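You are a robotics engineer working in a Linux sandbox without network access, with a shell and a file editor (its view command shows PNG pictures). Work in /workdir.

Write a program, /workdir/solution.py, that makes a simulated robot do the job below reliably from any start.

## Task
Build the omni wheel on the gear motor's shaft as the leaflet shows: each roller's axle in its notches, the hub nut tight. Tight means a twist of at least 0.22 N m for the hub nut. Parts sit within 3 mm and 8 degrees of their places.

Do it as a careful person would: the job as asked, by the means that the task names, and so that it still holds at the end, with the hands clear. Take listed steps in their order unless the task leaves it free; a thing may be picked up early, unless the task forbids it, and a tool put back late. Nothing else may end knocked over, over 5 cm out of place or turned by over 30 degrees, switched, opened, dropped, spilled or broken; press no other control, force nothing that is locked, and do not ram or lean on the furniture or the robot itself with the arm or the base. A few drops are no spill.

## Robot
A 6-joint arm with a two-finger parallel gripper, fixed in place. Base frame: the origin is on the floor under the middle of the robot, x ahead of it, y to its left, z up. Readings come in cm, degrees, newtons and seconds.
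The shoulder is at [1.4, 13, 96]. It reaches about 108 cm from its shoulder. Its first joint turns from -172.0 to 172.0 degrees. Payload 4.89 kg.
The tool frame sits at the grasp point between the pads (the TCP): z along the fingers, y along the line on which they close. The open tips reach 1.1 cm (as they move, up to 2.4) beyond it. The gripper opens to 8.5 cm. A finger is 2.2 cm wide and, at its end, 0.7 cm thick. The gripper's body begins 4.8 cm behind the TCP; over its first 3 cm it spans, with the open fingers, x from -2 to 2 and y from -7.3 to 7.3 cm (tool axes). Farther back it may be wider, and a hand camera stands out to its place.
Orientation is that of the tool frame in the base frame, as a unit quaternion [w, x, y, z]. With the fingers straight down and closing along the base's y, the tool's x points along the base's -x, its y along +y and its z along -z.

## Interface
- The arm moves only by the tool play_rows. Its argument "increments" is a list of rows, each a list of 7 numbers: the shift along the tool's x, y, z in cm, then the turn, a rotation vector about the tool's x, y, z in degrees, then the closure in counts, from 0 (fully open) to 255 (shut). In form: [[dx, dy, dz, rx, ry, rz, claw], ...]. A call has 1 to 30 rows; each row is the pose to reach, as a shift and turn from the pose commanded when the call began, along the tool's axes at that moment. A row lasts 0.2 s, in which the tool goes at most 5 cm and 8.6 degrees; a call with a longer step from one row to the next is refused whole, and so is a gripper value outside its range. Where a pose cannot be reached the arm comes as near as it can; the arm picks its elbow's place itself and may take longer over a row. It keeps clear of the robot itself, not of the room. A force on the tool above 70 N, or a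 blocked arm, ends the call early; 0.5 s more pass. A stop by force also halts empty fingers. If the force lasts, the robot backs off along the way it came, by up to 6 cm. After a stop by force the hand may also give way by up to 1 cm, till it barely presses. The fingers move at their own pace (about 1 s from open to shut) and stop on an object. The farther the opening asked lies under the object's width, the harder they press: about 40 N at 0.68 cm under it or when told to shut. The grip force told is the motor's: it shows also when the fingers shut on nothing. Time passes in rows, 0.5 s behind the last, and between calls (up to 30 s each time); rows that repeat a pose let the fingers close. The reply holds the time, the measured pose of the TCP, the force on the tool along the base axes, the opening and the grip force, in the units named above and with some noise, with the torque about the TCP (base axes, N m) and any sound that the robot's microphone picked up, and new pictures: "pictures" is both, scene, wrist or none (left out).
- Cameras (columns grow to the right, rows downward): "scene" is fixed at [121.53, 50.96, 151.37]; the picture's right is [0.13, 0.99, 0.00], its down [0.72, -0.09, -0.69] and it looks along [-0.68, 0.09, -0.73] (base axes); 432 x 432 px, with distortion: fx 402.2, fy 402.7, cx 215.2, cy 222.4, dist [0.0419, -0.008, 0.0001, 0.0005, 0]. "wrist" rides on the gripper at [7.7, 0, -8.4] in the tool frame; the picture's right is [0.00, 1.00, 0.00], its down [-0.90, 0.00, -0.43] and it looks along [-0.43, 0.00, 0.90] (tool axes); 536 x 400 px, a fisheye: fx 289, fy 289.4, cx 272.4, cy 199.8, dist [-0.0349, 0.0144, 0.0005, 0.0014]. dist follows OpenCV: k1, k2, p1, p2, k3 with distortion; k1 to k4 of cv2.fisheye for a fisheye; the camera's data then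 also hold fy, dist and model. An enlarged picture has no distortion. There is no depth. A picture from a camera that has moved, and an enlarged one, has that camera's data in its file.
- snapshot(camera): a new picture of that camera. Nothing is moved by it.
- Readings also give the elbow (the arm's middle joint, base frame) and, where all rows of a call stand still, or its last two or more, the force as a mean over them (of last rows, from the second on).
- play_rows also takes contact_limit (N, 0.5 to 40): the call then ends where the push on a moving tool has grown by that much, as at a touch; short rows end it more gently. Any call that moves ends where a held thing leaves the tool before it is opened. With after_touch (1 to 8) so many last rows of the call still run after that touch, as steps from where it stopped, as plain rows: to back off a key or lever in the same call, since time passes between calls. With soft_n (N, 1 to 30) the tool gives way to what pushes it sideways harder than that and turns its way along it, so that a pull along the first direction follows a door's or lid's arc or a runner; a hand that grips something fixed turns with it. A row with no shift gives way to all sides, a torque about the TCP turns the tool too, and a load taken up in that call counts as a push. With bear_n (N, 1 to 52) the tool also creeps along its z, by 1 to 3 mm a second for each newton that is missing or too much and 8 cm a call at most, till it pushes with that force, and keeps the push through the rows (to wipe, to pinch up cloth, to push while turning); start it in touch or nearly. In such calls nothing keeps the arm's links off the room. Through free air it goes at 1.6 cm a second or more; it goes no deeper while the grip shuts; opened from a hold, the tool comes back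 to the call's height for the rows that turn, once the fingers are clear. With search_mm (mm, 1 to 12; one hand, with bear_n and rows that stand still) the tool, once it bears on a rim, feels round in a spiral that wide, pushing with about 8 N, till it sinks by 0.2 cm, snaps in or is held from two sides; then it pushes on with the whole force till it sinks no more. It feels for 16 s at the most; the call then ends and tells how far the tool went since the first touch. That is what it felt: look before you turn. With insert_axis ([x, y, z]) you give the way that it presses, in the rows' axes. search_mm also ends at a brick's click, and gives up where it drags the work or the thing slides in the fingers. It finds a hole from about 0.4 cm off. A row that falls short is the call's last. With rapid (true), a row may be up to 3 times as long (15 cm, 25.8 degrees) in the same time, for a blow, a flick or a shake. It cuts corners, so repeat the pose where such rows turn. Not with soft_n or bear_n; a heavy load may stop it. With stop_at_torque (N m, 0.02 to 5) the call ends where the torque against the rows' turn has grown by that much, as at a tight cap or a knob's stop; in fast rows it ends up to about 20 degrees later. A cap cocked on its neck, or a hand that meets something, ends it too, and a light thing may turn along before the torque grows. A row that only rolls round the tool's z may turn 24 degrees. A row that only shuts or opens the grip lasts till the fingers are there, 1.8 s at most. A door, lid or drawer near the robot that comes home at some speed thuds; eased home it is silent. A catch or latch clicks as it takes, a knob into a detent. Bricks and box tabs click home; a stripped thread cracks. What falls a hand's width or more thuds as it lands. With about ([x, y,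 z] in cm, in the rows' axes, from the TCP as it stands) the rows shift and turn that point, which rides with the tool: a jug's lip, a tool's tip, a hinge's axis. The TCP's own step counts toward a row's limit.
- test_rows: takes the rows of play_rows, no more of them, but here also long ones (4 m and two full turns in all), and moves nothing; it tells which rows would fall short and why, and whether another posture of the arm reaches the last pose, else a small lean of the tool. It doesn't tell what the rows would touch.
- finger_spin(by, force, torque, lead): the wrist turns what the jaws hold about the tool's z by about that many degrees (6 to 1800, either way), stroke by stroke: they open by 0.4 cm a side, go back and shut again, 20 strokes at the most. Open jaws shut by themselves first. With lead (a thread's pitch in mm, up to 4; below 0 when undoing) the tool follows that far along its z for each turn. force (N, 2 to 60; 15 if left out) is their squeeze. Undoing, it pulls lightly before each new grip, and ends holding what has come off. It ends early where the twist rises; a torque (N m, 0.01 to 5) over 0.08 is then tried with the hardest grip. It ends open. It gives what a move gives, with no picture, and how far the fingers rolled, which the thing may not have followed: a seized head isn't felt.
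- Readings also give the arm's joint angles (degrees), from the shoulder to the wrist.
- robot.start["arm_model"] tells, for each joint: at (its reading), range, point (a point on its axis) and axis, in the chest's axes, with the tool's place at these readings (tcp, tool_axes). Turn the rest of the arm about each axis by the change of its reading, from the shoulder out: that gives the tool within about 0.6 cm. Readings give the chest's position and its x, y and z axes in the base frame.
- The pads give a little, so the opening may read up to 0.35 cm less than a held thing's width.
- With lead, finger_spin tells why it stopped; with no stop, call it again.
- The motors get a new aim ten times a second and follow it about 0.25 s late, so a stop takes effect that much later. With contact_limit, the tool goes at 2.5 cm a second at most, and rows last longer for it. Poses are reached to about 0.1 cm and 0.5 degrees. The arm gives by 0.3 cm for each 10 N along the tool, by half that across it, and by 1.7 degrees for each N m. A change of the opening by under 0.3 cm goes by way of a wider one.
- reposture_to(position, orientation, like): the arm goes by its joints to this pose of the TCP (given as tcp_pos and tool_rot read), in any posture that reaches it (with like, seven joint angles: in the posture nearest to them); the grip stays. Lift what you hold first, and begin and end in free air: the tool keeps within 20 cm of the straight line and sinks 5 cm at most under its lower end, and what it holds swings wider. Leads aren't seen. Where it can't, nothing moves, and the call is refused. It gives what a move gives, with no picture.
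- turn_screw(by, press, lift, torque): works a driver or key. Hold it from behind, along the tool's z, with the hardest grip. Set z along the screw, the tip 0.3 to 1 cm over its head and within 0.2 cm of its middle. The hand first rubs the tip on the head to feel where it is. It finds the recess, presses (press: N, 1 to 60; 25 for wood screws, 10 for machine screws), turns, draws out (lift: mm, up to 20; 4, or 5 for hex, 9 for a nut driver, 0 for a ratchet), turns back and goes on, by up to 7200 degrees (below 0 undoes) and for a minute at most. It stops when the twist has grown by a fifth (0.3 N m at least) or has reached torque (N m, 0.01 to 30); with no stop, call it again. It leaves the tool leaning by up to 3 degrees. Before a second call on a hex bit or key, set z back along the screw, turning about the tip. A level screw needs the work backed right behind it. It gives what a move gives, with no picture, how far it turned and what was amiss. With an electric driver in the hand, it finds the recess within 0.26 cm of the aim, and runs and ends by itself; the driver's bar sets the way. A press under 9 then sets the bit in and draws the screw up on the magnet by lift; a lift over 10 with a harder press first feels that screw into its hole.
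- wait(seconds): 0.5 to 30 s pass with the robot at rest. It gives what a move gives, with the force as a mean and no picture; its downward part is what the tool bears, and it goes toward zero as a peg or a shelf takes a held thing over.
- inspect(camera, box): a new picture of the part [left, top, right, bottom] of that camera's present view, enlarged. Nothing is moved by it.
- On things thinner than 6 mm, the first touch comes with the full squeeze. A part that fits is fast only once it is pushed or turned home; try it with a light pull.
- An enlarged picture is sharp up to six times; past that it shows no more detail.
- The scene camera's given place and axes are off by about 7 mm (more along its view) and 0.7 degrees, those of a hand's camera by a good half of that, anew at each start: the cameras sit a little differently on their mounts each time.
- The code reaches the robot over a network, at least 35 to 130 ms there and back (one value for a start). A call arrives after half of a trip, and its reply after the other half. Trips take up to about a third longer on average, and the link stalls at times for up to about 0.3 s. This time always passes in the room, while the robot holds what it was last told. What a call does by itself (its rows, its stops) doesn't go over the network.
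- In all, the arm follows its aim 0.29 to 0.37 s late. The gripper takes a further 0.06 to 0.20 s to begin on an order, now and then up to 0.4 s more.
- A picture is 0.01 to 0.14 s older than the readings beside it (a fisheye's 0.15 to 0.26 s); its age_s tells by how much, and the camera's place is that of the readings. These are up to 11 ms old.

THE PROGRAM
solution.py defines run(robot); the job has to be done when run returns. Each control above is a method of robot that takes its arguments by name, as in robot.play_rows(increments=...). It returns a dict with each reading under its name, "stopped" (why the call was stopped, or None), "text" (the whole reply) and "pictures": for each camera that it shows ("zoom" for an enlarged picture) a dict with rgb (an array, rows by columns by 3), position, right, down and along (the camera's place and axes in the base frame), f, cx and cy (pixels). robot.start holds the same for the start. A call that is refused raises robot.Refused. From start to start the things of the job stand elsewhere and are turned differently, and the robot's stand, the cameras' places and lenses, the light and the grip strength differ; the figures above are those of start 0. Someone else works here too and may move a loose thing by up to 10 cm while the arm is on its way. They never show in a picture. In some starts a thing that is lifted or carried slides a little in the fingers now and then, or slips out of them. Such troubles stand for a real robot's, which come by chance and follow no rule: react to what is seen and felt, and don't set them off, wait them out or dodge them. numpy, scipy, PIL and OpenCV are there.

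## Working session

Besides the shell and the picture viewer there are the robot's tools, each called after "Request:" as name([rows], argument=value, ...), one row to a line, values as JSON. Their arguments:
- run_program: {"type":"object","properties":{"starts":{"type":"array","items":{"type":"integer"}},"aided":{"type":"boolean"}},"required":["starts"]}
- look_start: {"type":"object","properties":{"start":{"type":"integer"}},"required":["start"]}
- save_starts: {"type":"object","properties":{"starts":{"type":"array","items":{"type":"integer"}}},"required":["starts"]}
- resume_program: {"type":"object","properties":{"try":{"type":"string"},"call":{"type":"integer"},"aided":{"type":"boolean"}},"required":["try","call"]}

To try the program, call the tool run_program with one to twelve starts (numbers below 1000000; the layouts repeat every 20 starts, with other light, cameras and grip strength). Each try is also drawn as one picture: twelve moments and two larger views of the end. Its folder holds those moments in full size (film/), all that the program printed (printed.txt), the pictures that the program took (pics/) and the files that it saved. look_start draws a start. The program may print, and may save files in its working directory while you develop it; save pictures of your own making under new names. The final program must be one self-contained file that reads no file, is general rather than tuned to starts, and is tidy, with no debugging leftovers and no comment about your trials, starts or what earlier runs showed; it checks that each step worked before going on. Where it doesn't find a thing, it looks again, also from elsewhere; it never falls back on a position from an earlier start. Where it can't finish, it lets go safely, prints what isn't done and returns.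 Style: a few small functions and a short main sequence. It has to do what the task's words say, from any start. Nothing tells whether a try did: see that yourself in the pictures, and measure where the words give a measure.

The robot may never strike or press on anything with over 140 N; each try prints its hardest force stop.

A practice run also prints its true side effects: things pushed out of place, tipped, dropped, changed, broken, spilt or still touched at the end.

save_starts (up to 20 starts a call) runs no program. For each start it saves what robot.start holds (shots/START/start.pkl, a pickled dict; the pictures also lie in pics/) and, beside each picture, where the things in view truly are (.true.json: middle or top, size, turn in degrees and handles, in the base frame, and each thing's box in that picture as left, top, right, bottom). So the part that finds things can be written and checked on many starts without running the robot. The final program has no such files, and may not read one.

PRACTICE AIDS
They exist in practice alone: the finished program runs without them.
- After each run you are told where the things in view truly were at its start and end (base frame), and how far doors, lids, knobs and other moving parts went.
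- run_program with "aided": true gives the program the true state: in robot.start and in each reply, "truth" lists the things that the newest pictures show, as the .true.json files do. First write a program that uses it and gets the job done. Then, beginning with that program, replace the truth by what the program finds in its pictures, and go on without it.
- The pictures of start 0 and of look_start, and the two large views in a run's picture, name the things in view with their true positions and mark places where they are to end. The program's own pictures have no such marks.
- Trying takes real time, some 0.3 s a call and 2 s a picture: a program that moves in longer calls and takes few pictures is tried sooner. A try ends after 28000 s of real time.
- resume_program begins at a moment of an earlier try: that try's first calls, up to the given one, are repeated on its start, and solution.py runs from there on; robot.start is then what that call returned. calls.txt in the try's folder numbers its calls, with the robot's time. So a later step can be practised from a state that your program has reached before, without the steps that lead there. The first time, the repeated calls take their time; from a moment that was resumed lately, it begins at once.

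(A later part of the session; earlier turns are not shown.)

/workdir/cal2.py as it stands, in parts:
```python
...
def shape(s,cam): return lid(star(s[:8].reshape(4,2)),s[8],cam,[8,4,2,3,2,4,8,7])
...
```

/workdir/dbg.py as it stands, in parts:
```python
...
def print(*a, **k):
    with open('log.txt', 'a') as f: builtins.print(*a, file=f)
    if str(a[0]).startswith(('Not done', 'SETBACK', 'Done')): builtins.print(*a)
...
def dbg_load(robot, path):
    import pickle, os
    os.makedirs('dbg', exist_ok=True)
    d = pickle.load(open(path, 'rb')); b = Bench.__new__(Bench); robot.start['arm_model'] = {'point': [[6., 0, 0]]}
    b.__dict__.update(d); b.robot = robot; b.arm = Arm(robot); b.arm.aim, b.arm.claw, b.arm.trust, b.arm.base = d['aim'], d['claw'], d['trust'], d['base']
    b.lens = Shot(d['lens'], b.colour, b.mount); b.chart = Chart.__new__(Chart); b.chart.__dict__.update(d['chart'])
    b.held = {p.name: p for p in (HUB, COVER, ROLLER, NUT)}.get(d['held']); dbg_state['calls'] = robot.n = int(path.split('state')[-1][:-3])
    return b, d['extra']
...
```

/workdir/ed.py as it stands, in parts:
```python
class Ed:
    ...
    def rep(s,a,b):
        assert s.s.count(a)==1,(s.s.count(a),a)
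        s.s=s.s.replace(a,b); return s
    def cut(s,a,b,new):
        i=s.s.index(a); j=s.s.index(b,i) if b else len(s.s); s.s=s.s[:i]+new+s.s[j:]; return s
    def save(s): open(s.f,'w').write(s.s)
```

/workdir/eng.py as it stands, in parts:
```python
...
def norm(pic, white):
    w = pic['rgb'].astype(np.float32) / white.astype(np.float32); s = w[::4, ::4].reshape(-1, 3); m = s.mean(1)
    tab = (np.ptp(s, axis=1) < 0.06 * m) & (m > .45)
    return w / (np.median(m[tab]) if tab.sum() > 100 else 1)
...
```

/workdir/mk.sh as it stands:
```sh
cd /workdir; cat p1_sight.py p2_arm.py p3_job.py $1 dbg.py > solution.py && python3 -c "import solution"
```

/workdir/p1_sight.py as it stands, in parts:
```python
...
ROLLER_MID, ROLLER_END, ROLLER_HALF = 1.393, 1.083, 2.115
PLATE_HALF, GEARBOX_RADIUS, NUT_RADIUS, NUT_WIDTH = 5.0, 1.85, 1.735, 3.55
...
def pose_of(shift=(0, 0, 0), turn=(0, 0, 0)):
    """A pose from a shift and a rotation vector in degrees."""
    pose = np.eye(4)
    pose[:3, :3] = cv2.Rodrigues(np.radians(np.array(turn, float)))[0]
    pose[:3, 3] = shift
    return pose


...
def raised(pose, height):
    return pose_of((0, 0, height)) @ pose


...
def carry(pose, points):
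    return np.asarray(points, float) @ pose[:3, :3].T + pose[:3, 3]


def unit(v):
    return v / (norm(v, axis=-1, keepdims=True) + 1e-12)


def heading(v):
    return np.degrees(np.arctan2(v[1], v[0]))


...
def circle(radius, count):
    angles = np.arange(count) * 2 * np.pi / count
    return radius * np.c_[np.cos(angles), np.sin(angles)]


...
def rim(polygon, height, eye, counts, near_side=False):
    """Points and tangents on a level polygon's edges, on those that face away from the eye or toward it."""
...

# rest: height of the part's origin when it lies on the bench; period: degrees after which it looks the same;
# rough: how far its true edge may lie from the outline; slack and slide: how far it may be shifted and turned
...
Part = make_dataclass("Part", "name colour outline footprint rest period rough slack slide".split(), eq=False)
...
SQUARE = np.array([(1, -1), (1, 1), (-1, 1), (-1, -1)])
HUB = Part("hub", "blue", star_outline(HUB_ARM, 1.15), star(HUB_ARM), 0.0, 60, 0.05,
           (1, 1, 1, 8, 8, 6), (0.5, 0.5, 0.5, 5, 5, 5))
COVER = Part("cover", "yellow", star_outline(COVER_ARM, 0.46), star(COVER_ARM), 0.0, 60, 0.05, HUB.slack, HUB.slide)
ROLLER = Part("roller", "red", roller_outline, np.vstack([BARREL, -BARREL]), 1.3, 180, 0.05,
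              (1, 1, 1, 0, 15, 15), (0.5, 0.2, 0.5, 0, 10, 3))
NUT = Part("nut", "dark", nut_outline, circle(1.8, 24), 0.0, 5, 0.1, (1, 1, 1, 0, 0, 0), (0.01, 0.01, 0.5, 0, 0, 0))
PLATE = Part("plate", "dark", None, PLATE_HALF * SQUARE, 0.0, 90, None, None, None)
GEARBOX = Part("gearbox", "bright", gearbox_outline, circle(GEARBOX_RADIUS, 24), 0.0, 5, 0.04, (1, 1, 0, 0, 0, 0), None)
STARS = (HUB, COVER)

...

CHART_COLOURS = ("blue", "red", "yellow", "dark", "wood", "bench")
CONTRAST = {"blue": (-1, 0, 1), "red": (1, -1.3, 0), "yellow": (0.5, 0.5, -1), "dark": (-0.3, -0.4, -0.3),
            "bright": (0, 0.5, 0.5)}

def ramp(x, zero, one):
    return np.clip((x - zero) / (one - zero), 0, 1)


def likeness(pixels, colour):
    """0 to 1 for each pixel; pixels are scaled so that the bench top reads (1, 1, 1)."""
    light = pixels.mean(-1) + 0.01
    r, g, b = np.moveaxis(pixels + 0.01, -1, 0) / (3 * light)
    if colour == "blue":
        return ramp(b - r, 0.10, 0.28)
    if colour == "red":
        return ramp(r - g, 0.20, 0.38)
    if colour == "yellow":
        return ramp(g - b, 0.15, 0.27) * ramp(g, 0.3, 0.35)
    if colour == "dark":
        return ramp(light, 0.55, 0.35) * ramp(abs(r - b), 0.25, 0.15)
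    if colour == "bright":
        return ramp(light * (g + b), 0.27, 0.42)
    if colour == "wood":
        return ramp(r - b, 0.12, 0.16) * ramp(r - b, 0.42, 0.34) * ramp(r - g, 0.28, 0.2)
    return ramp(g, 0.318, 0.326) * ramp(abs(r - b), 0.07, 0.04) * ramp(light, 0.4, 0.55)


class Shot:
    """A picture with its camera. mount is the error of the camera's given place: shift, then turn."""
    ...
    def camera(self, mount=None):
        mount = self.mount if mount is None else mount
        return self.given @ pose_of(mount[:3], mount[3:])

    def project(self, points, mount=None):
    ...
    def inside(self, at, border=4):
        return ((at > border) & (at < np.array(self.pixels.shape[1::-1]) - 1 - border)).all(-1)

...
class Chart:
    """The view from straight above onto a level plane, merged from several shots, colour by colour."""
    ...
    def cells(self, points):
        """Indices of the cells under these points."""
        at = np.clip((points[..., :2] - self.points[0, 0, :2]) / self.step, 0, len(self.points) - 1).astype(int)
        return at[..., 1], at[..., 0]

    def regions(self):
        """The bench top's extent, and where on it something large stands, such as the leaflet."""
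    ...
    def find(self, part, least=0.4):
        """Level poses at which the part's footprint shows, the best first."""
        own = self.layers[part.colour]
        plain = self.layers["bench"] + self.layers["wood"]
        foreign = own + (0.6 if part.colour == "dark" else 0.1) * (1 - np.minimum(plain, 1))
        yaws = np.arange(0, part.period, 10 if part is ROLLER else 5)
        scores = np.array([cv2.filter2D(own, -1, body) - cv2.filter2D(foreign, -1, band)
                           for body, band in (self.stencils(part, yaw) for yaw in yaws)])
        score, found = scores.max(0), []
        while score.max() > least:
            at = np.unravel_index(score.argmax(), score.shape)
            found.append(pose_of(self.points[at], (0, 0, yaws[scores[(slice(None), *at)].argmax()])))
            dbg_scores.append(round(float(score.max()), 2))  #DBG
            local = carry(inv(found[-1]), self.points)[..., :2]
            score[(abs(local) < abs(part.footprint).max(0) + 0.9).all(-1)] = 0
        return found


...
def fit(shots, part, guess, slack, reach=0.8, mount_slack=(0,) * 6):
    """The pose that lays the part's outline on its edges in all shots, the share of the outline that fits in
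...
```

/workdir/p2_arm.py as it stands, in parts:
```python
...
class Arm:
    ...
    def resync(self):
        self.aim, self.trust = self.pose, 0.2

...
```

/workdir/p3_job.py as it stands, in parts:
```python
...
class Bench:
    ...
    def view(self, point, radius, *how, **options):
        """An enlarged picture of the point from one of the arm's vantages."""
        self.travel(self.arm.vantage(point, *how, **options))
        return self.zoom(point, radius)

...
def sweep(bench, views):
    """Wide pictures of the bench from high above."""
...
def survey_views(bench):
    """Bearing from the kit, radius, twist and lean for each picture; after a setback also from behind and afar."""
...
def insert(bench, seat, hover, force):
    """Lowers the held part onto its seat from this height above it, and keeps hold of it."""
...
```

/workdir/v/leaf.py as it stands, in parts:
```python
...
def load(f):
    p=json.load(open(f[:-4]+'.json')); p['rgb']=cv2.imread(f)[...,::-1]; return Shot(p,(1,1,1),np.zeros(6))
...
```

```bash
cd /workdir && cat > x9.py <<'E'

def run(robot):
    import pickle
    bench, _ = dbg_load(robot, '/workdir/runs/018_start46/state648.pk'); arm = bench.arm
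    bench.nut_on = False; bench.held = None
    arm.resync(); arm.claw = 0
    p = np.array([90.8, 19.4, 74.8])
    shots = [bench.view(p, 10.5, t) for t in (0, 50, -100, 140)]
    shots += [bench.view(p, 4.5, t, height=11) for t in (0, 100, -100, 140)]
    bench.setbacks = 0
    bearing = heading(bench.middle - bench.arm.base)
    shots += sweep(bench, [(bearing + turn, *view) for turn, *view in survey_views(bench)])
    pickle.dump(dict(pics=[s.picture for s in shots], colour=bench.colour, mount=bench.mount, level=bench.level), open('up.pk', 'wb'))
E
sh mk.sh x9.py
```

```text
(no output)
```

Request:
resume_program(try="018_start46", call=861)

```text
start 46: the program ran to its end; ended at 1449 s after 36 calls; force stops 0; side effects: none; picture: runs/034_start46/film.png
truly, at the start (base frame, cm): notched hub middle [69.1, 28.5, 75.5], turned 86.0 degrees; hub cover middle [97.2, 0.6, 74.9], turned -177.0 degrees; roller middle [52.0, 23.9, 75.3], turned -49.0 degrees; roller middle [76.6, 10.3, 75.9], turned -60.0 degrees; roller middle [52.1, 19.9, 75.3], turned -29.0 degrees; roller middle [61.1, 9.7, 76.2], turned -81.0 degrees; roller middle [79.4, 2.7, 75.5], turned 134.0 degrees; roller middle [88.9, -13.2, 75.3], turned -57.0 degrees; hub nut middle [91.5, 15.4, 74.8], turned 102.0 degrees; thumb nut middle [46.2, 27.1, 74.8], turned -135.0 degrees; camera mast middle [31.2, 42.8, 79.9], turned -45.0 degrees; thumb nut middle [50.4, 31.3, 74.8], turned -135.0 degrees; stereo camera middle [38.7, 33.8, 75.3], turned -45.0 degrees; stop cap middle [44.1, 37.7, 75.2], turned -45.0 degrees; thumb nut middle [54.7, 35.6, 74.8], turned -135.0 degrees; laser scanner middle [61.7, 41.2, 75.9], turned -45.0 degrees
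truly, at the end (base frame, cm): notched hub middle [81.2, 13.3, 83.1], turned 12.0 degrees; hub cover middle [81.2, 13.3, 83.8], turned 71.0 degrees; roller middle [75.4, 12.0, 82.4], turned 11.0 degrees; roller middle [83.0, 19.0, 82.4], turned -108.0 degrees; roller middle [85.1, 8.7, 82.4], turned -49.0 degrees; roller middle [77.2, 17.7, 82.4], turned -48.0 degrees; roller middle [87.0, 14.4, 82.4], turned 12.0 degrees; roller middle [79.3, 7.6, 82.4], turned -108.0 degrees; hub nut middle [90.8, 19.4, 74.8], turned -163.0 degrees; roller board middle [69.5, 5.0, 74.5], turned -45.0 degrees
```

```bash
cd /workdir; ls runs/034_start46 runs/034_start46/pics | head -50; python3 - <<'E'
import pickle,cv2,numpy as np
d=pickle.load(open('/workdir/runs/034_start46/up.pk','rb'))
ims=[cv2.resize(p['rgb'][...,::-1],(400,400),interpolation=cv2.INTER_AREA) for p in d['pics'][:8]]
cv2.imwrite('/workdir/v/m1.png',np.vstack([np.hstack(ims[:4]),np.hstack(ims[4:8])]))
E
```

```text
runs/034_start46:
calls.txt
dbg
film
film.png
pics
printed.txt
solution.py
up.pk

runs/034_start46/pics:
926_zoom.json
926_zoom.png
928_zoom.json
928_zoom.png
931_zoom.json
931_zoom.png
934_zoom.json
934_zoom.png
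937_zoom.json
937_zoom.png
941_zoom.json
941_zoom.png
946_zoom.json
946_zoom.png
952_zoom.json
952_zoom.png
955_wrist.json
955_wrist.png
957_wrist.json
957_wrist.png
959_wrist.json
959_wrist.png
961_wrist.json
961_wrist.png
```

View /workdir/v/m1.png

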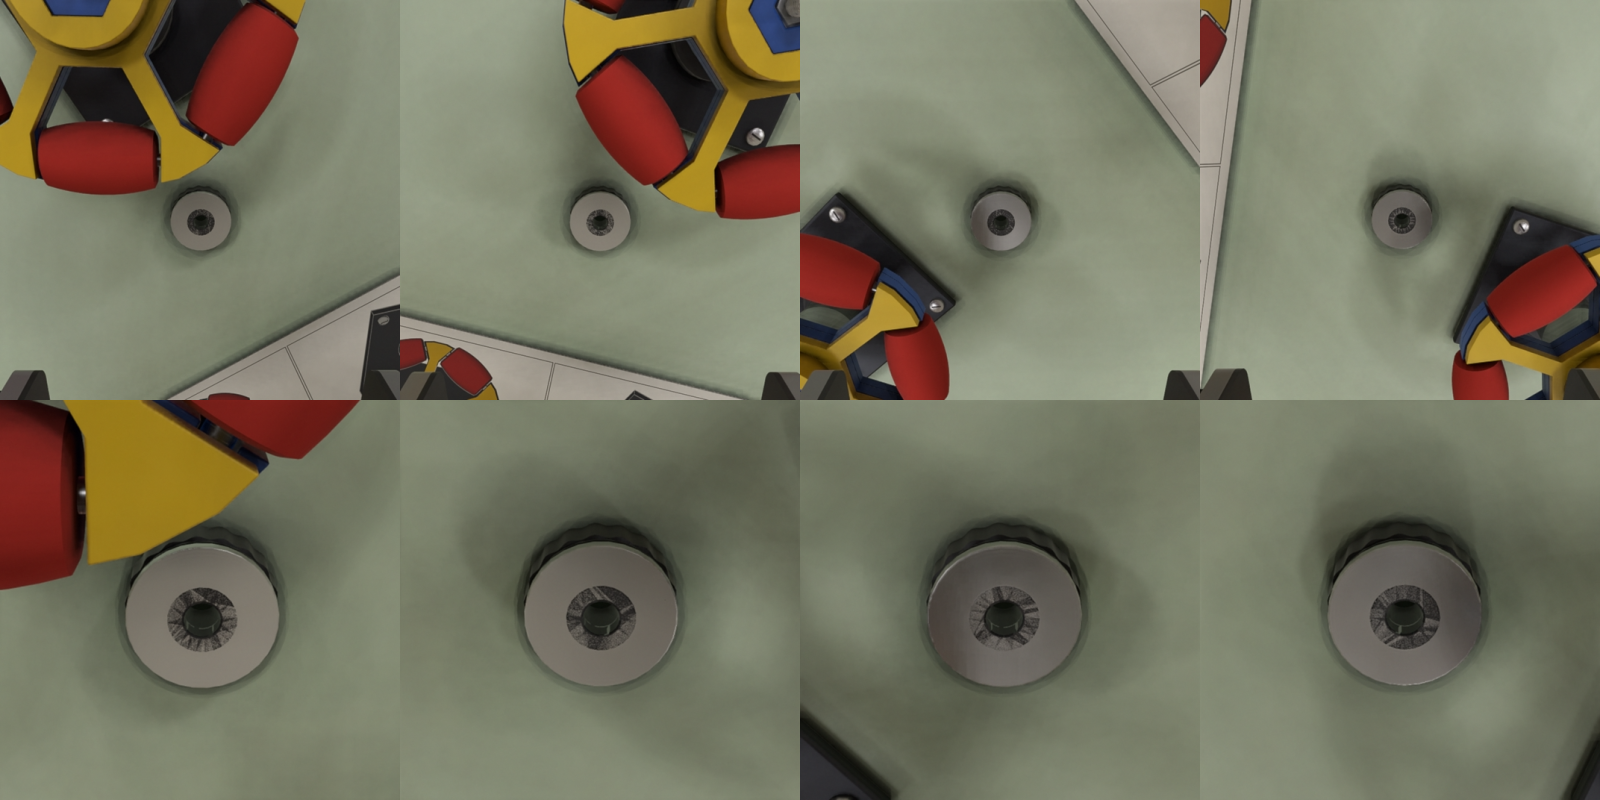

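```bash
cd /workdir && cat ed.py; grep -n "def roller_outline" -B2 -A22 p1_sight.py | head -5; sed -n 205,250p p3_job.py; sed -n 405,425p p3_job.py; cat fin.sh
```

```text
class Ed:
    def __init__(s,f): s.f=f; s.s=open(f).read()
    def rep(s,a,b):
        assert s.s.count(a)==1,(s.s.count(a),a)
        s.s=s.s.replace(a,b); return s
    def cut(s,a,b,new):
        i=s.s.index(a); j=s.s.index(b,i) if b else len(s.s); s.s=s.s[:i]+new+s.s[j:]; return s
    def save(s): open(s.f,'w').write(s.s)
127-
128-
129:def roller_outline(eye):
130-    """The barrel's silhouette; its axle lies along x."""
131-    bulge = (ROLLER_MID - ROLLER_END) / ROLLER_HALF ** 2

# ---------------------------------------------------------------- picking up and putting down

def measure(bench, part, shots, guesses, reach=0.8):
    """The pose of a loose part, from the guess that fits best, and the share of its outline that is seen."""
    if part is ROLLER:
        guesses = [guess @ pose_of(turn=(0, tilt, 0)) for guess in guesses for tilt in (0, 20, -20)]
    pose, share = max((fit(shots, part, guess, part.slack, reach) for guess in guesses), key=lambda found: found[1])
    if part is NUT and abs(pose[2, 3] - bench.level) < 0.35:
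        pose, share = fit(shots, part, raised(pose, bench.level - pose[2, 3]), (1, 1, 0, 0, 0, 0), reach)
    dbg_fit(shots, part, pose, share)  #DBG
    return levelled(pose) if part is ROLLER else pose, share


def best_view(bench, point):
    """A picture of the point from where the motor and the wheel hide it least and the hand has room."""
    arm, obstacles = bench.arm, np.vstack([bench.fixtures(), bench.cards_near(point)])

    def cost(how):
        tool = arm.vantage(point, *how)
        cramped = max(0, 1.5 - clearance(arm, tool, OPEN, OPEN, obstacles))
        return bench.hiding(tool, point) + cramped + abs(how[0]) / 500 + abs(how[3]) / 25

    return bench.view(point, 10.5, *min(product((0, 50, -50, 100, -100, 140, -140), [0], [TRAVEL], (0, -8)), key=cost))


def follow(bench, part, lead, again=True):
    """Looks closely at a lead. Gives the pose of the part there, or near it, and the picture; else None."""
    shot, guesses = best_view(bench, lead[:3, 3]), []
    for height in (1, 3) if part in STARS else (1,):
        found = filter(bench.on_top, chart_of(bench, [shot], lead[:3, 3], 13, height=height).find(part, 0.3))
        guesses += [raised(pose, part.rest - 1) for pose in sorted(found, key=lambda pose: apart(pose, lead))[:1]]
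    if not guesses:
        return None
    pose, share = measure(bench, part, [shot], guesses)
    log("locate", part.name, pose, share)  #DBG
    dbg_draw("locate", part.name)  #DBG
    dbg_truth(bench, part, pose)  #DBG
    if apart(pose, lead) > 3:
        return follow(bench, part, guesses[0], False) if again else None
    return (pose, shot) if share > 0.55 and abs(pose[2, 0]) < 0.7 else None


def locate(bench, part):
    """Follows the leads, then those of a new survey, till a loose part is found."""
    for fresh in (False, True):
    bench.taken.append((points[np.unravel_index(cost.argmin(), cost.shape)], radius))
    return bench.taken[-1][0]


def set_aside(bench):
    """Puts the held part down on a free spot, from where it can be taken straight from above."""
    arm, part = bench.arm, bench.held
    now = arm.aim @ bench.hold
    spot = free_spot(bench, now[:2, 3], abs(part.footprint).max())
    turn = heading(spot - arm.base[:2]) - heading(now[:3, 3] - arm.base)
    place = pose_of((*spot, bench.level + part.rest), (0, 0, heading(now[:3, 0]) + turn))
    convey(bench, raised(place, CARRY) @ inv(bench.hold))
    check_hold(bench)
    arm.go(raised(place, 1.5) @ inv(bench.hold), pace=1.5, rest=0)
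    arm.move(raised(place, -0.5) @ inv(bench.hold), pace=0.3, contact_limit=3)
    log("aside", place, inv(place) @ arm.pose @ bench.hold)  #DBG
    bench.leads[part.name].insert(0, place)
    release(bench)


def tool_for(bench, seats, lean):
cd /workdir; cat p1_sight.py p2_arm.py p3_job.py | grep -v '#DBG$' > solution.py && python3 -c "import solution"
```

```bash
cd /workdir && cat > v/edit5.py <<'E'
import sys; sys.path.insert(0,'/workdir')
from ed import Ed
e=Ed('/workdir/p1_sight.py')
e.cut('def roller_outline(eye):','# rest: height','''def barrel_outline(mid, outer, half, faces, eye):
    """The silhouette of a barrel along x, with these radii and half length; faces: the ends that have its colour."""
    bulge = (mid - outer) / half ** 2
    along = np.tile(np.linspace(-0.92, 0.92, 24) * half, 2)
    radius = mid - bulge * along ** 2
    grazing = np.arccos(np.clip((radius - 2 * bulge * along * (eye[0] - along)) / norm(eye[1:]), -1, 1))
    angle = np.arctan2(eye[2], eye[1]) + grazing * np.repeat([1, -1], 24)
    points = [np.c_[along, radius * np.cos(angle), radius * np.sin(angle)]]
    tangents = [unit(np.cross(eye - points[0], np.c_[2 * bulge * along, np.cos(angle), np.sin(angle)]))]
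    ring = circle(1, 36)
    for end in (-1, 1):
        edge = np.c_[np.full(36, end * half), outer * ring]
        sight = unit(eye - edge)
        side = (sight * np.c_[np.full(36, 2 * bulge * end * half), ring]).sum(1)
        face = sight[:, 0] * end if end in faces else -1
        keep = (side > 0.1) & (face < 0) | (side < -0.1) & (face > 0.3)
        points.append(edge[keep])
        tangents.append((np.c_[np.zeros(36), -ring[:, 1], ring[:, 0]] * np.sign(sight[:, :1]))[keep])
    return np.vstack(points), np.vstack(tangents)


def roller_outline(eye):
    return barrel_outline(ROLLER_MID, ROLLER_END, ROLLER_HALF, (-1, 1), eye)


def standing_nut_outline(eye):
    """x points to the nut's dark top; its underside is a shiny washer."""
    return barrel_outline(NUT_RADIUS, NUT_RADIUS, 0.66, (1,), eye)


def upturned_nut_outline(eye):
    washer = rim(circle(NUT_RADIUS, 96), 0.8, eye, [1])
    foot = rim(circle(NUT_RADIUS, 96), -0.77, eye, [1], near_side=True)
    return np.vstack([washer[0], foot[0]]), np.vstack([washer[1], foot[1]])


''')
e.rep('''PLATE = Part(''','''STANDING_NUT = Part("standing nut", "dark", standing_nut_outline, SQUARE * (0.8, 1.8), 1.75, 180, 0.1,
                    (1, 1, 1, 0, 3, 15), ROLLER.slide)
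UPTURNED_NUT = Part("upturned nut", "grey", upturned_nut_outline, NUT.footprint, 0.8, 5, 0.1, NUT.slack, NUT.slide)
PLATE = Part(''')
e.rep('''STARS = (HUB, COVER)''','''STARS, FALLEN_NUTS = (HUB, COVER), (STANDING_NUT, UPTURNED_NUT)''')
e.rep('''"yellow", "dark", "wood", "bench")''','''"yellow", "dark", "grey", "wood", "bench")''')
e.rep('''"bright": (0, 0.5, 0.5)}''','''"grey": (0.5, -1, 0.5), "bright": (0, 0.5, 0.5)}''')
e.rep('''    if colour == "bright":''','''    if colour == "grey":
        return ramp(g, 0.326, 0.318) * ramp(abs(r - b), 0.12, 0.08)
    if colour == "bright":''')
e.rep('''10 if part is ROLLER else 5)''','''10 if part.period == 180 else 5)''')
e.save()
E
python3 v/edit5.py && cat > v/w9.py <<'E'
import sys,pickle,json,glob,cv2,numpy as np
sys.path.insert(0,'/workdir')
src=''.join(l for f in ('p1_sight.py','p2_arm.py','p3_job.py') for l in open('/workdir/'+f) if not l.rstrip().endswith('#DBG'))
exec(src)
np.set_printoptions(precision=2,suppress=True,linewidth=200)
def pic(run,n):
    f=glob.glob(f'/workdir/runs/{run}/pics/{n:03d}_*.json')[0]
    p=json.load(open(f)); p['rgb']=cv2.imread(f[:-5]+'.png')[...,::-1].copy(); return p
def draw(s,part,pose):
    im=s.picture['rgb'][...,::-1].copy()
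    P,_=part.outline(carry(inv(pose),s.camera()[:3,3]))
    for u in s.project(carry(pose,P)): cv2.circle(im,tuple(int(v) for v in np.round(u)),1,(255,255,0),-1)
    return im
E
python3 - <<'E'
exec(open('/workdir/v/w9.py').read())
d=pickle.load(open('/workdir/runs/034_start46/up.pk','rb'))
shots=[Shot(p,d['colour'],d['mount']) for p in d['pics']]
ims=[]
for s in shots[:8]:
    c=Chart([s],(90.8,19.4,d['level']+1),13)
    fs=c.find(UPTURNED_NUT,.3)
    g=raised(min(fs,key=lambda p:norm(p[:2,3]-(90.8,19.4))),-.2)
    pose,share=fit([s],UPTURNED_NUT,g,NUT.slack)
    print(len(fs),g[:3,3],pose[:3,3],round(share,2), 'as flat %.2f'%fit([s],NUT,raised(g,-.8),NUT.slack)[1], len(c.find(NUT,.3)),len(c.find(STANDING_NUT,.3)))
    ims.append(np.hstack([cv2.resize(draw(s,UPTURNED_NUT,pose),(400,400)),cv2.resize(np.uint8(255*likeness(s.pixels,'grey')),(400,400))[...,None].repeat(3,2)]))
cv2.imwrite('/workdir/v/m1.png',np.vstack([np.hstack(ims[i:i+2]) for i in (0,2,4,6)])[::1])
c=Chart(shots[8:],(81,13,d['level']+1),70)
top,large=c.regions(); us=top&~large
for part in (UPTURNED_NUT,STANDING_NUT):
  for th in (.5,.4,.3):
    print(part.name,th,[p[:2,3].round() for p in c.find(part,th) if us[c.cells(p[:3,3])]])
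E
```

```text
6 [91.05 19.4  74.73] [90.74 19.33 74.89] 1.0 as flat 0.00 0 1
6 [90.8  19.4  74.73] [90.76 19.3  74.9 ] 1.0 as flat 0.00 0 1
4 [90.8  19.15 74.73] [90.77 19.39 74.85] 1.0 as flat 0.20 0 2
2 [90.8  19.4  74.73] [90.83 19.31 74.87] 1.0 as flat 0.00 1 0
1 [91.05 19.4  74.73] [90.74 19.32 74.77] 1.0 as flat 0.00 0 0
1 [90.8  19.4  74.73] [90.83 19.31 74.8 ] 1.0 as flat 0.30 0 0
1 [90.8  19.15 74.73] [90.79 19.45 74.84] 1.0 as flat 0.25 0 0
1 [90.55 19.4  74.73] [90.82 19.34 74.78] 0.98 as flat 0.30 0 0
upturned nut 0.5 [array([27., 48.]), array([37., 36.]), array([40., 32.])]
upturned nut 0.4 [array([27., 48.]), array([37., 36.]), array([40., 32.]), array([42., 83.]), array([29., 46.])]
upturned nut 0.3 [array([27., 48.]), array([37., 36.]), array([40., 32.]), array([42., 83.]), array([29., 46.]), array([14., 60.]), array([22., 52.]), array([11., 50.]), array([18., 56.])]
standing nut 0.5 []
standing nut 0.4 []
standing nut 0.3 [array([61., 39.])]
```

View /workdir/v/m1.png

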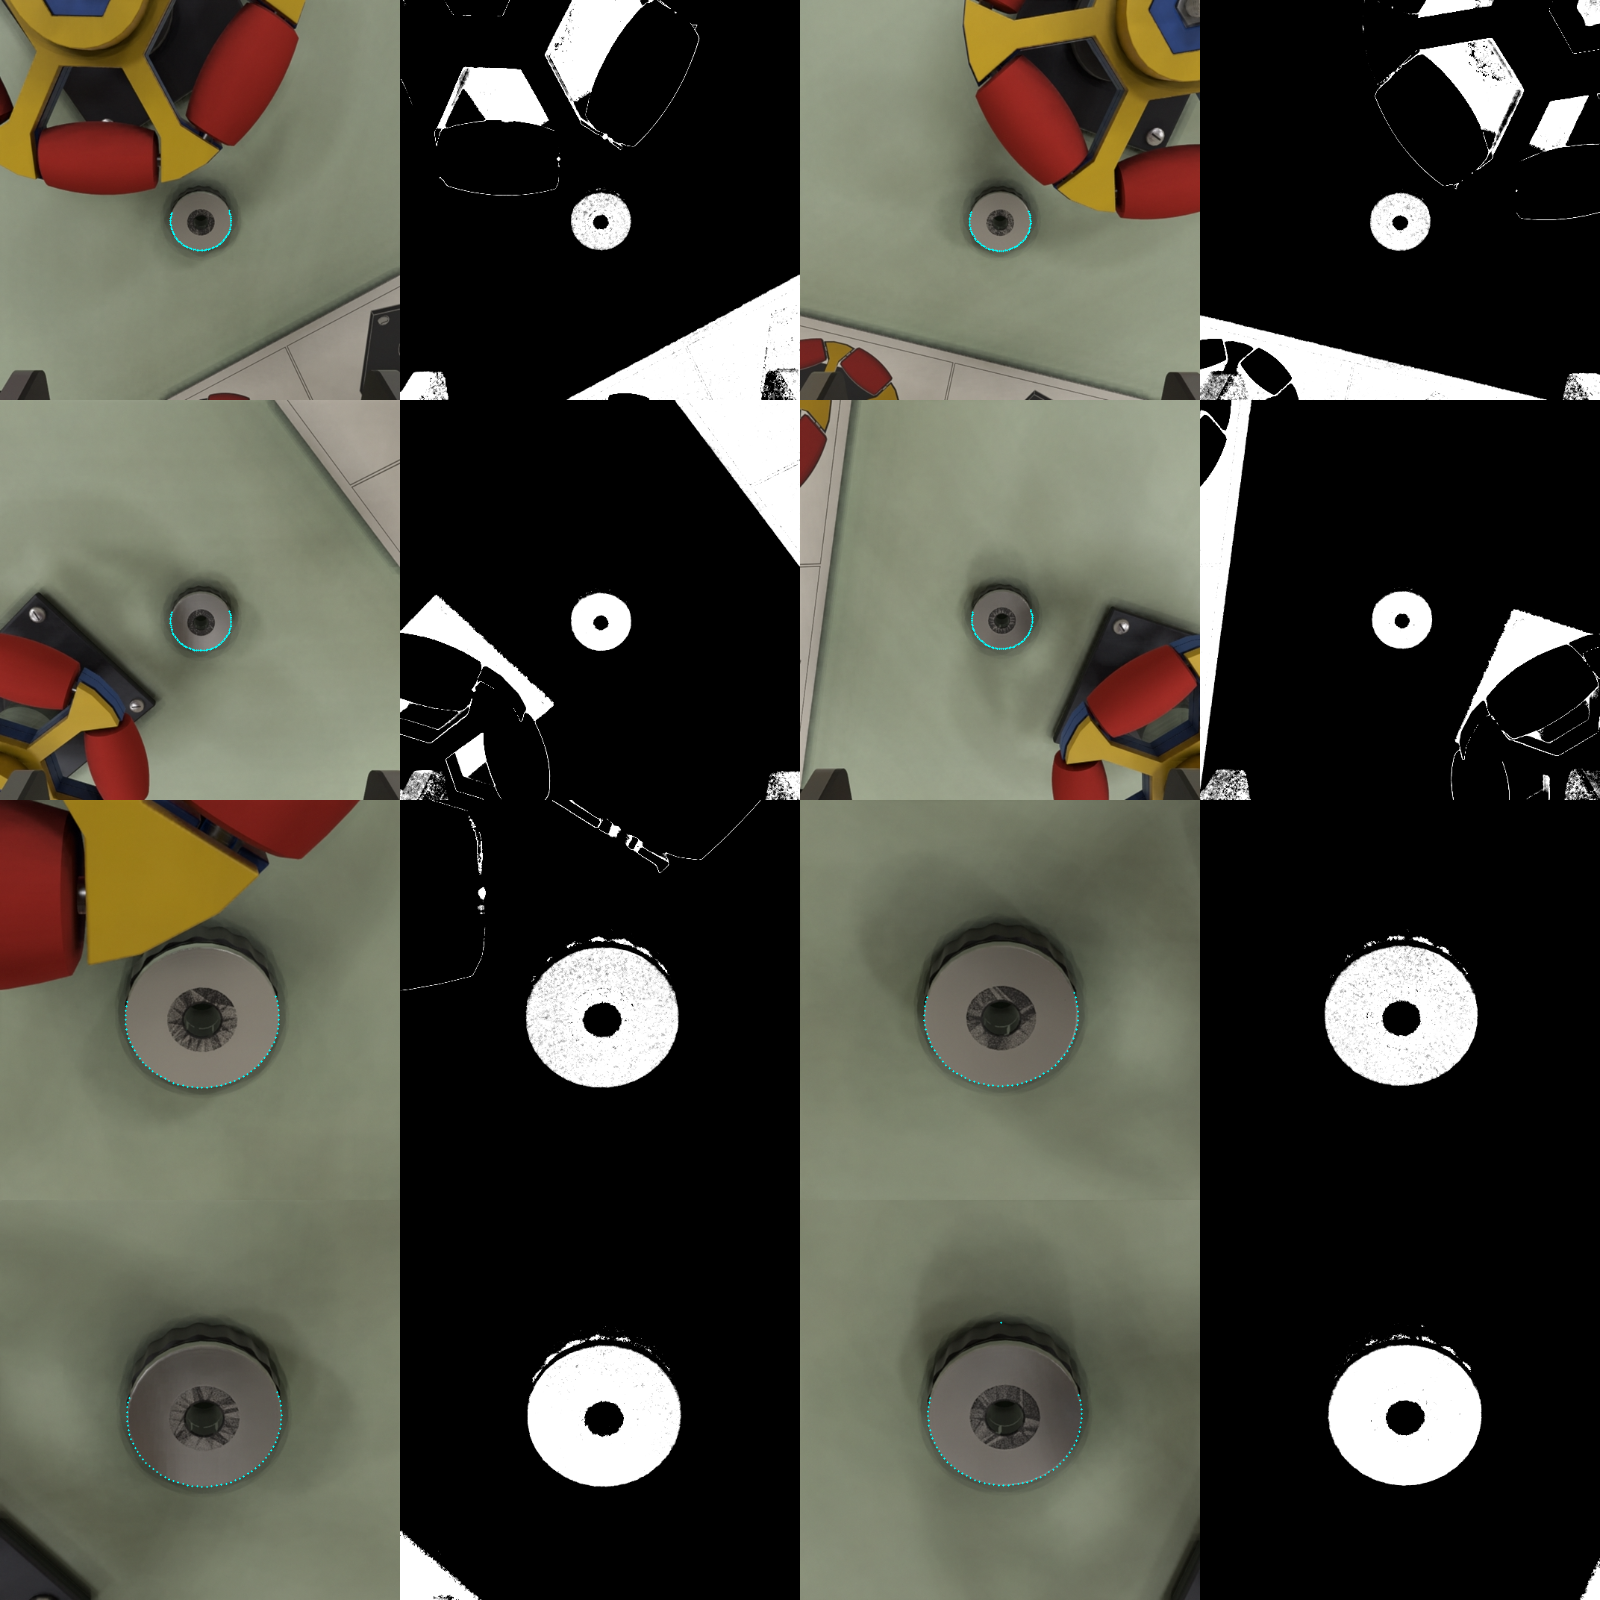

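```bash
cd /workdir && python3 - <<'E'
from ed import Ed
e=Ed('/workdir/p1_sight.py')
e.cut('def upturned_nut_outline(eye):','# rest: height','''def upturned_nut_outline(_):
    x, y = circle(1, 72).T
    return np.c_[NUT_RADIUS * x, NUT_RADIUS * y, np.full(72, 0.8)], np.c_[-y, x, np.zeros(72)]


''').save()
exec(open('/workdir/v/w9.py').read())
run='033_start201'
z=pic(run,437); colour=np.median(z['rgb'][400:520,380:520].reshape(-1,3),0); print(colour)
shots=[Shot(pic(run,n),colour,np.zeros(6)) for n in (459,461,463,465,467,470,472,474,477,479,481)]
wheel=pose_of((53,66.8,81.6))
ims=[]
for h in (1,1.75,2.5):
  for sel in (shots,shots[:4]):
    c=Chart(sel,(53,66.8,74+h),70,wheel=wheel)
    top,large=c.regions(); us=top&~large
    for part in (UPTURNED_NUT,STANDING_NUT,NUT):
        print(h,len(sel),part.name,[(th,[tuple(int(v) for v in p[:2,3].round()) for p in c.find(part,th) if us[c.cells(p[:3,3])]]) for th in (.5,.4,.3,.2)])
    i,j=c.cells(np.array([64.7,59.7]))
    ims.append(cv2.resize(np.uint8(255*np.hstack([c.layers[k][i-20:i+20,j-20:j+20] for k in ('dark','grey','bench')])),None,fx=5,fy=5,interpolation=cv2.INTER_NEAREST))
cv2.imwrite('v/m1.png',np.vstack([np.hstack(ims[i:i+2]) for i in (0,2,4)]))
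crops=[]
for s in shots:
    u=s.project(np.array([64.7,59.7,75.7])).astype(int)
    if s.inside(u,16): crops.append(cv2.resize(s.picture['rgb'][u[1]-15:u[1]+15,u[0]-15:u[0]+15,::-1],(120,120),interpolation=cv2.INTER_CUBIC))
row=np.zeros((120,1200,3),np.uint8); r=np.hstack(crops[:10]); row[:,:r.shape[1]]=r
cv2.imwrite('v/m1.png',np.vstack([cv2.imread('v/m1.png'),row]))
E
```

```text
[120. 121. 102.]
1 11 upturned nut [(0.5, [(6, 52), (11, 52)]), (0.4, [(6, 52), (11, 52)]), (0.3, [(6, 52), (11, 52), (50, 70), (57, 67), (-6, 55), (56, 63), (50, 64), (-10, 55), (66, 60)]), (0.2, [(6, 52), (11, 52), (50, 70), (57, 67), (-6, 55), (56, 63), (50, 64), (-10, 55), (66, 60), (-15, 54), (-17, 88), (98, 101), (20, 72), (52, 71)])]
1 11 standing nut [(0.5, []), (0.4, []), (0.3, [(65, 60), (-10, 54)]), (0.2, [(65, 60), (-10, 54), (20, 71)])]
1 11 nut [(0.5, []), (0.4, []), (0.3, []), (0.2, [(65, 60)])]
1 4 upturned nut [(0.5, [(6, 52), (11, 52), (-6, 55), (-9, 55), (66, 60), (-17, 54), (50, 64)]), (0.4, [(6, 52), (11, 52), (-6, 55), (-9, 55), (66, 60), (-17, 54), (50, 64), (57, 63)]), (0.3, [(6, 52), (11, 52), (-6, 55), (-9, 55), (66, 60), (-17, 54), (50, 64), (57, 63), (89, 100), (53, 63)]), (0.2, [(6, 52), (11, 52), (-6, 55), (-9, 55), (66, 60), (-17, 54), (50, 64), (57, 63), (89, 100), (53, 63), (48, 70), (-14, 54), (49, 66), (20, 72)])]
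1 4 standing nut [(0.5, [(65, 60)]), (0.4, [(65, 60)]), (0.3, [(65, 60), (56, 63), (20, 71), (48, 70)]), (0.2, [(65, 60), (56, 63), (20, 71), (48, 70), (-10, 54)])]
1 4 nut [(0.5, []), (0.4, [(66, 60)]), (0.3, [(66, 60)]), (0.2, [(66, 60), (57, 63)])]
1.75 11 upturned nut [(0.5, [(6, 52), (11, 52)]), (0.4, [(6, 52), (11, 52), (65, 60), (50, 70)]), (0.3, [(6, 52), (11, 52), (65, 60), (50, 70), (-5, 55), (57, 66), (-14, 54)]), (0.2, [(6, 52), (11, 52), (65, 60), (50, 70), (-5, 55), (57, 66), (-14, 54), (-9, 54), (56, 63), (-17, 87), (97, 101), (50, 63)])]
1.75 11 standing nut [(0.5, []), (0.4, [(65, 60)]), (0.3, [(65, 60), (-9, 54)]), (0.2, [(65, 60), (-9, 54), (19, 71)])]
1.75 11 nut [(0.5, []), (0.4, []), (0.3, [(65, 60)]), (0.2, [(65, 60)])]
1.75 4 upturned nut [(0.5, [(6, 52), (12, 52), (-6, 55), (-9, 55), (65, 60)]), (0.4, [(6, 52), (12, 52), (-6, 55), (-9, 55), (65, 60), (57, 63), (50, 64), (9, 52), (88, 99)]), (0.3, [(6, 52), (12, 52), (-6, 55), (-9, 55), (65, 60), (57, 63), (50, 64), (9, 52), (88, 99), (52, 63), (-14, 54), (-17, 65)]), (0.2, [(6, 52), (12, 52), (-6, 55), (-9, 55), (65, 60), (57, 63), (50, 64), (9, 52), (88, 99), (52, 63), (-14, 54), (-17, 65), (-17, 71), (48, 70), (-11, 71), (-17, 79), (-14, 78), (-12, 75), (107, 84)])]
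1.75 4 standing nut [(0.5, [(65, 60)]), (0.4, [(65, 60)]), (0.3, [(65, 60), (56, 62), (48, 70), (20, 71)]), (0.2, [(65, 60), (56, 62), (48, 70), (20, 71), (-10, 53)])]
1.75 4 nut [(0.5, []), (0.4, [(65, 60)]), (0.3, [(65, 60)]), (0.2, [(65, 60), (57, 62)])]
2.5 11 upturned nut [(0.5, [(6, 52), (12, 52)]), (0.4, [(6, 52), (12, 52), (49, 70), (65, 59), (-5, 55)]), (0.3, [(6, 52), (12, 52), (49, 70), (65, 59), (-5, 55), (-14, 54), (57, 64)]), (0.2, [(6, 52), (12, 52), (49, 70), (65, 59), (-5, 55), (-14, 54), (57, 64), (96, 100), (-17, 87), (-9, 54), (49, 63)])]
2.5 11 standing nut [(0.5, []), (0.4, [(65, 60)]), (0.3, [(65, 60), (-9, 53)]), (0.2, [(65, 60), (-9, 53)])]
2.5 11 nut [(0.5, []), (0.4, []), (0.3, [(64, 60)]), (0.2, [(64, 60)])]
2.5 4 upturned nut [(0.5, [(6, 52), (-6, 55), (12, 52), (-8, 54), (64, 60)]), (0.4, [(6, 52), (-6, 55), (12, 52), (-8, 54), (64, 60), (56, 62), (49, 63)]), (0.3, [(6, 52), (-6, 55), (12, 52), (-8, 54), (64, 60), (56, 62), (49, 63), (86, 99), (52, 62), (-14, 54), (-17, 65)]), (0.2, [(6, 52), (-6, 55), (12, 52), (-8, 54), (64, 60), (56, 62), (49, 63), (86, 99), (52, 62), (-14, 54), (-17, 65), (48, 69), (-17, 87), (-17, 71), (-11, 70), (-17, 79), (-14, 78), (-12, 75)])]
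2.5 4 standing nut [(0.5, []), (0.4, [(64, 60)]), (0.3, [(64, 60), (56, 62), (48, 70)]), (0.2, [(64, 60), (56, 62), (48, 70), (20, 70), (-9, 53)])]
2.5 4 nut [(0.5, []), (0.4, [(64, 60)]), (0.3, [(64, 60)]), (0.2, [(64, 60), (57, 62)])]
```

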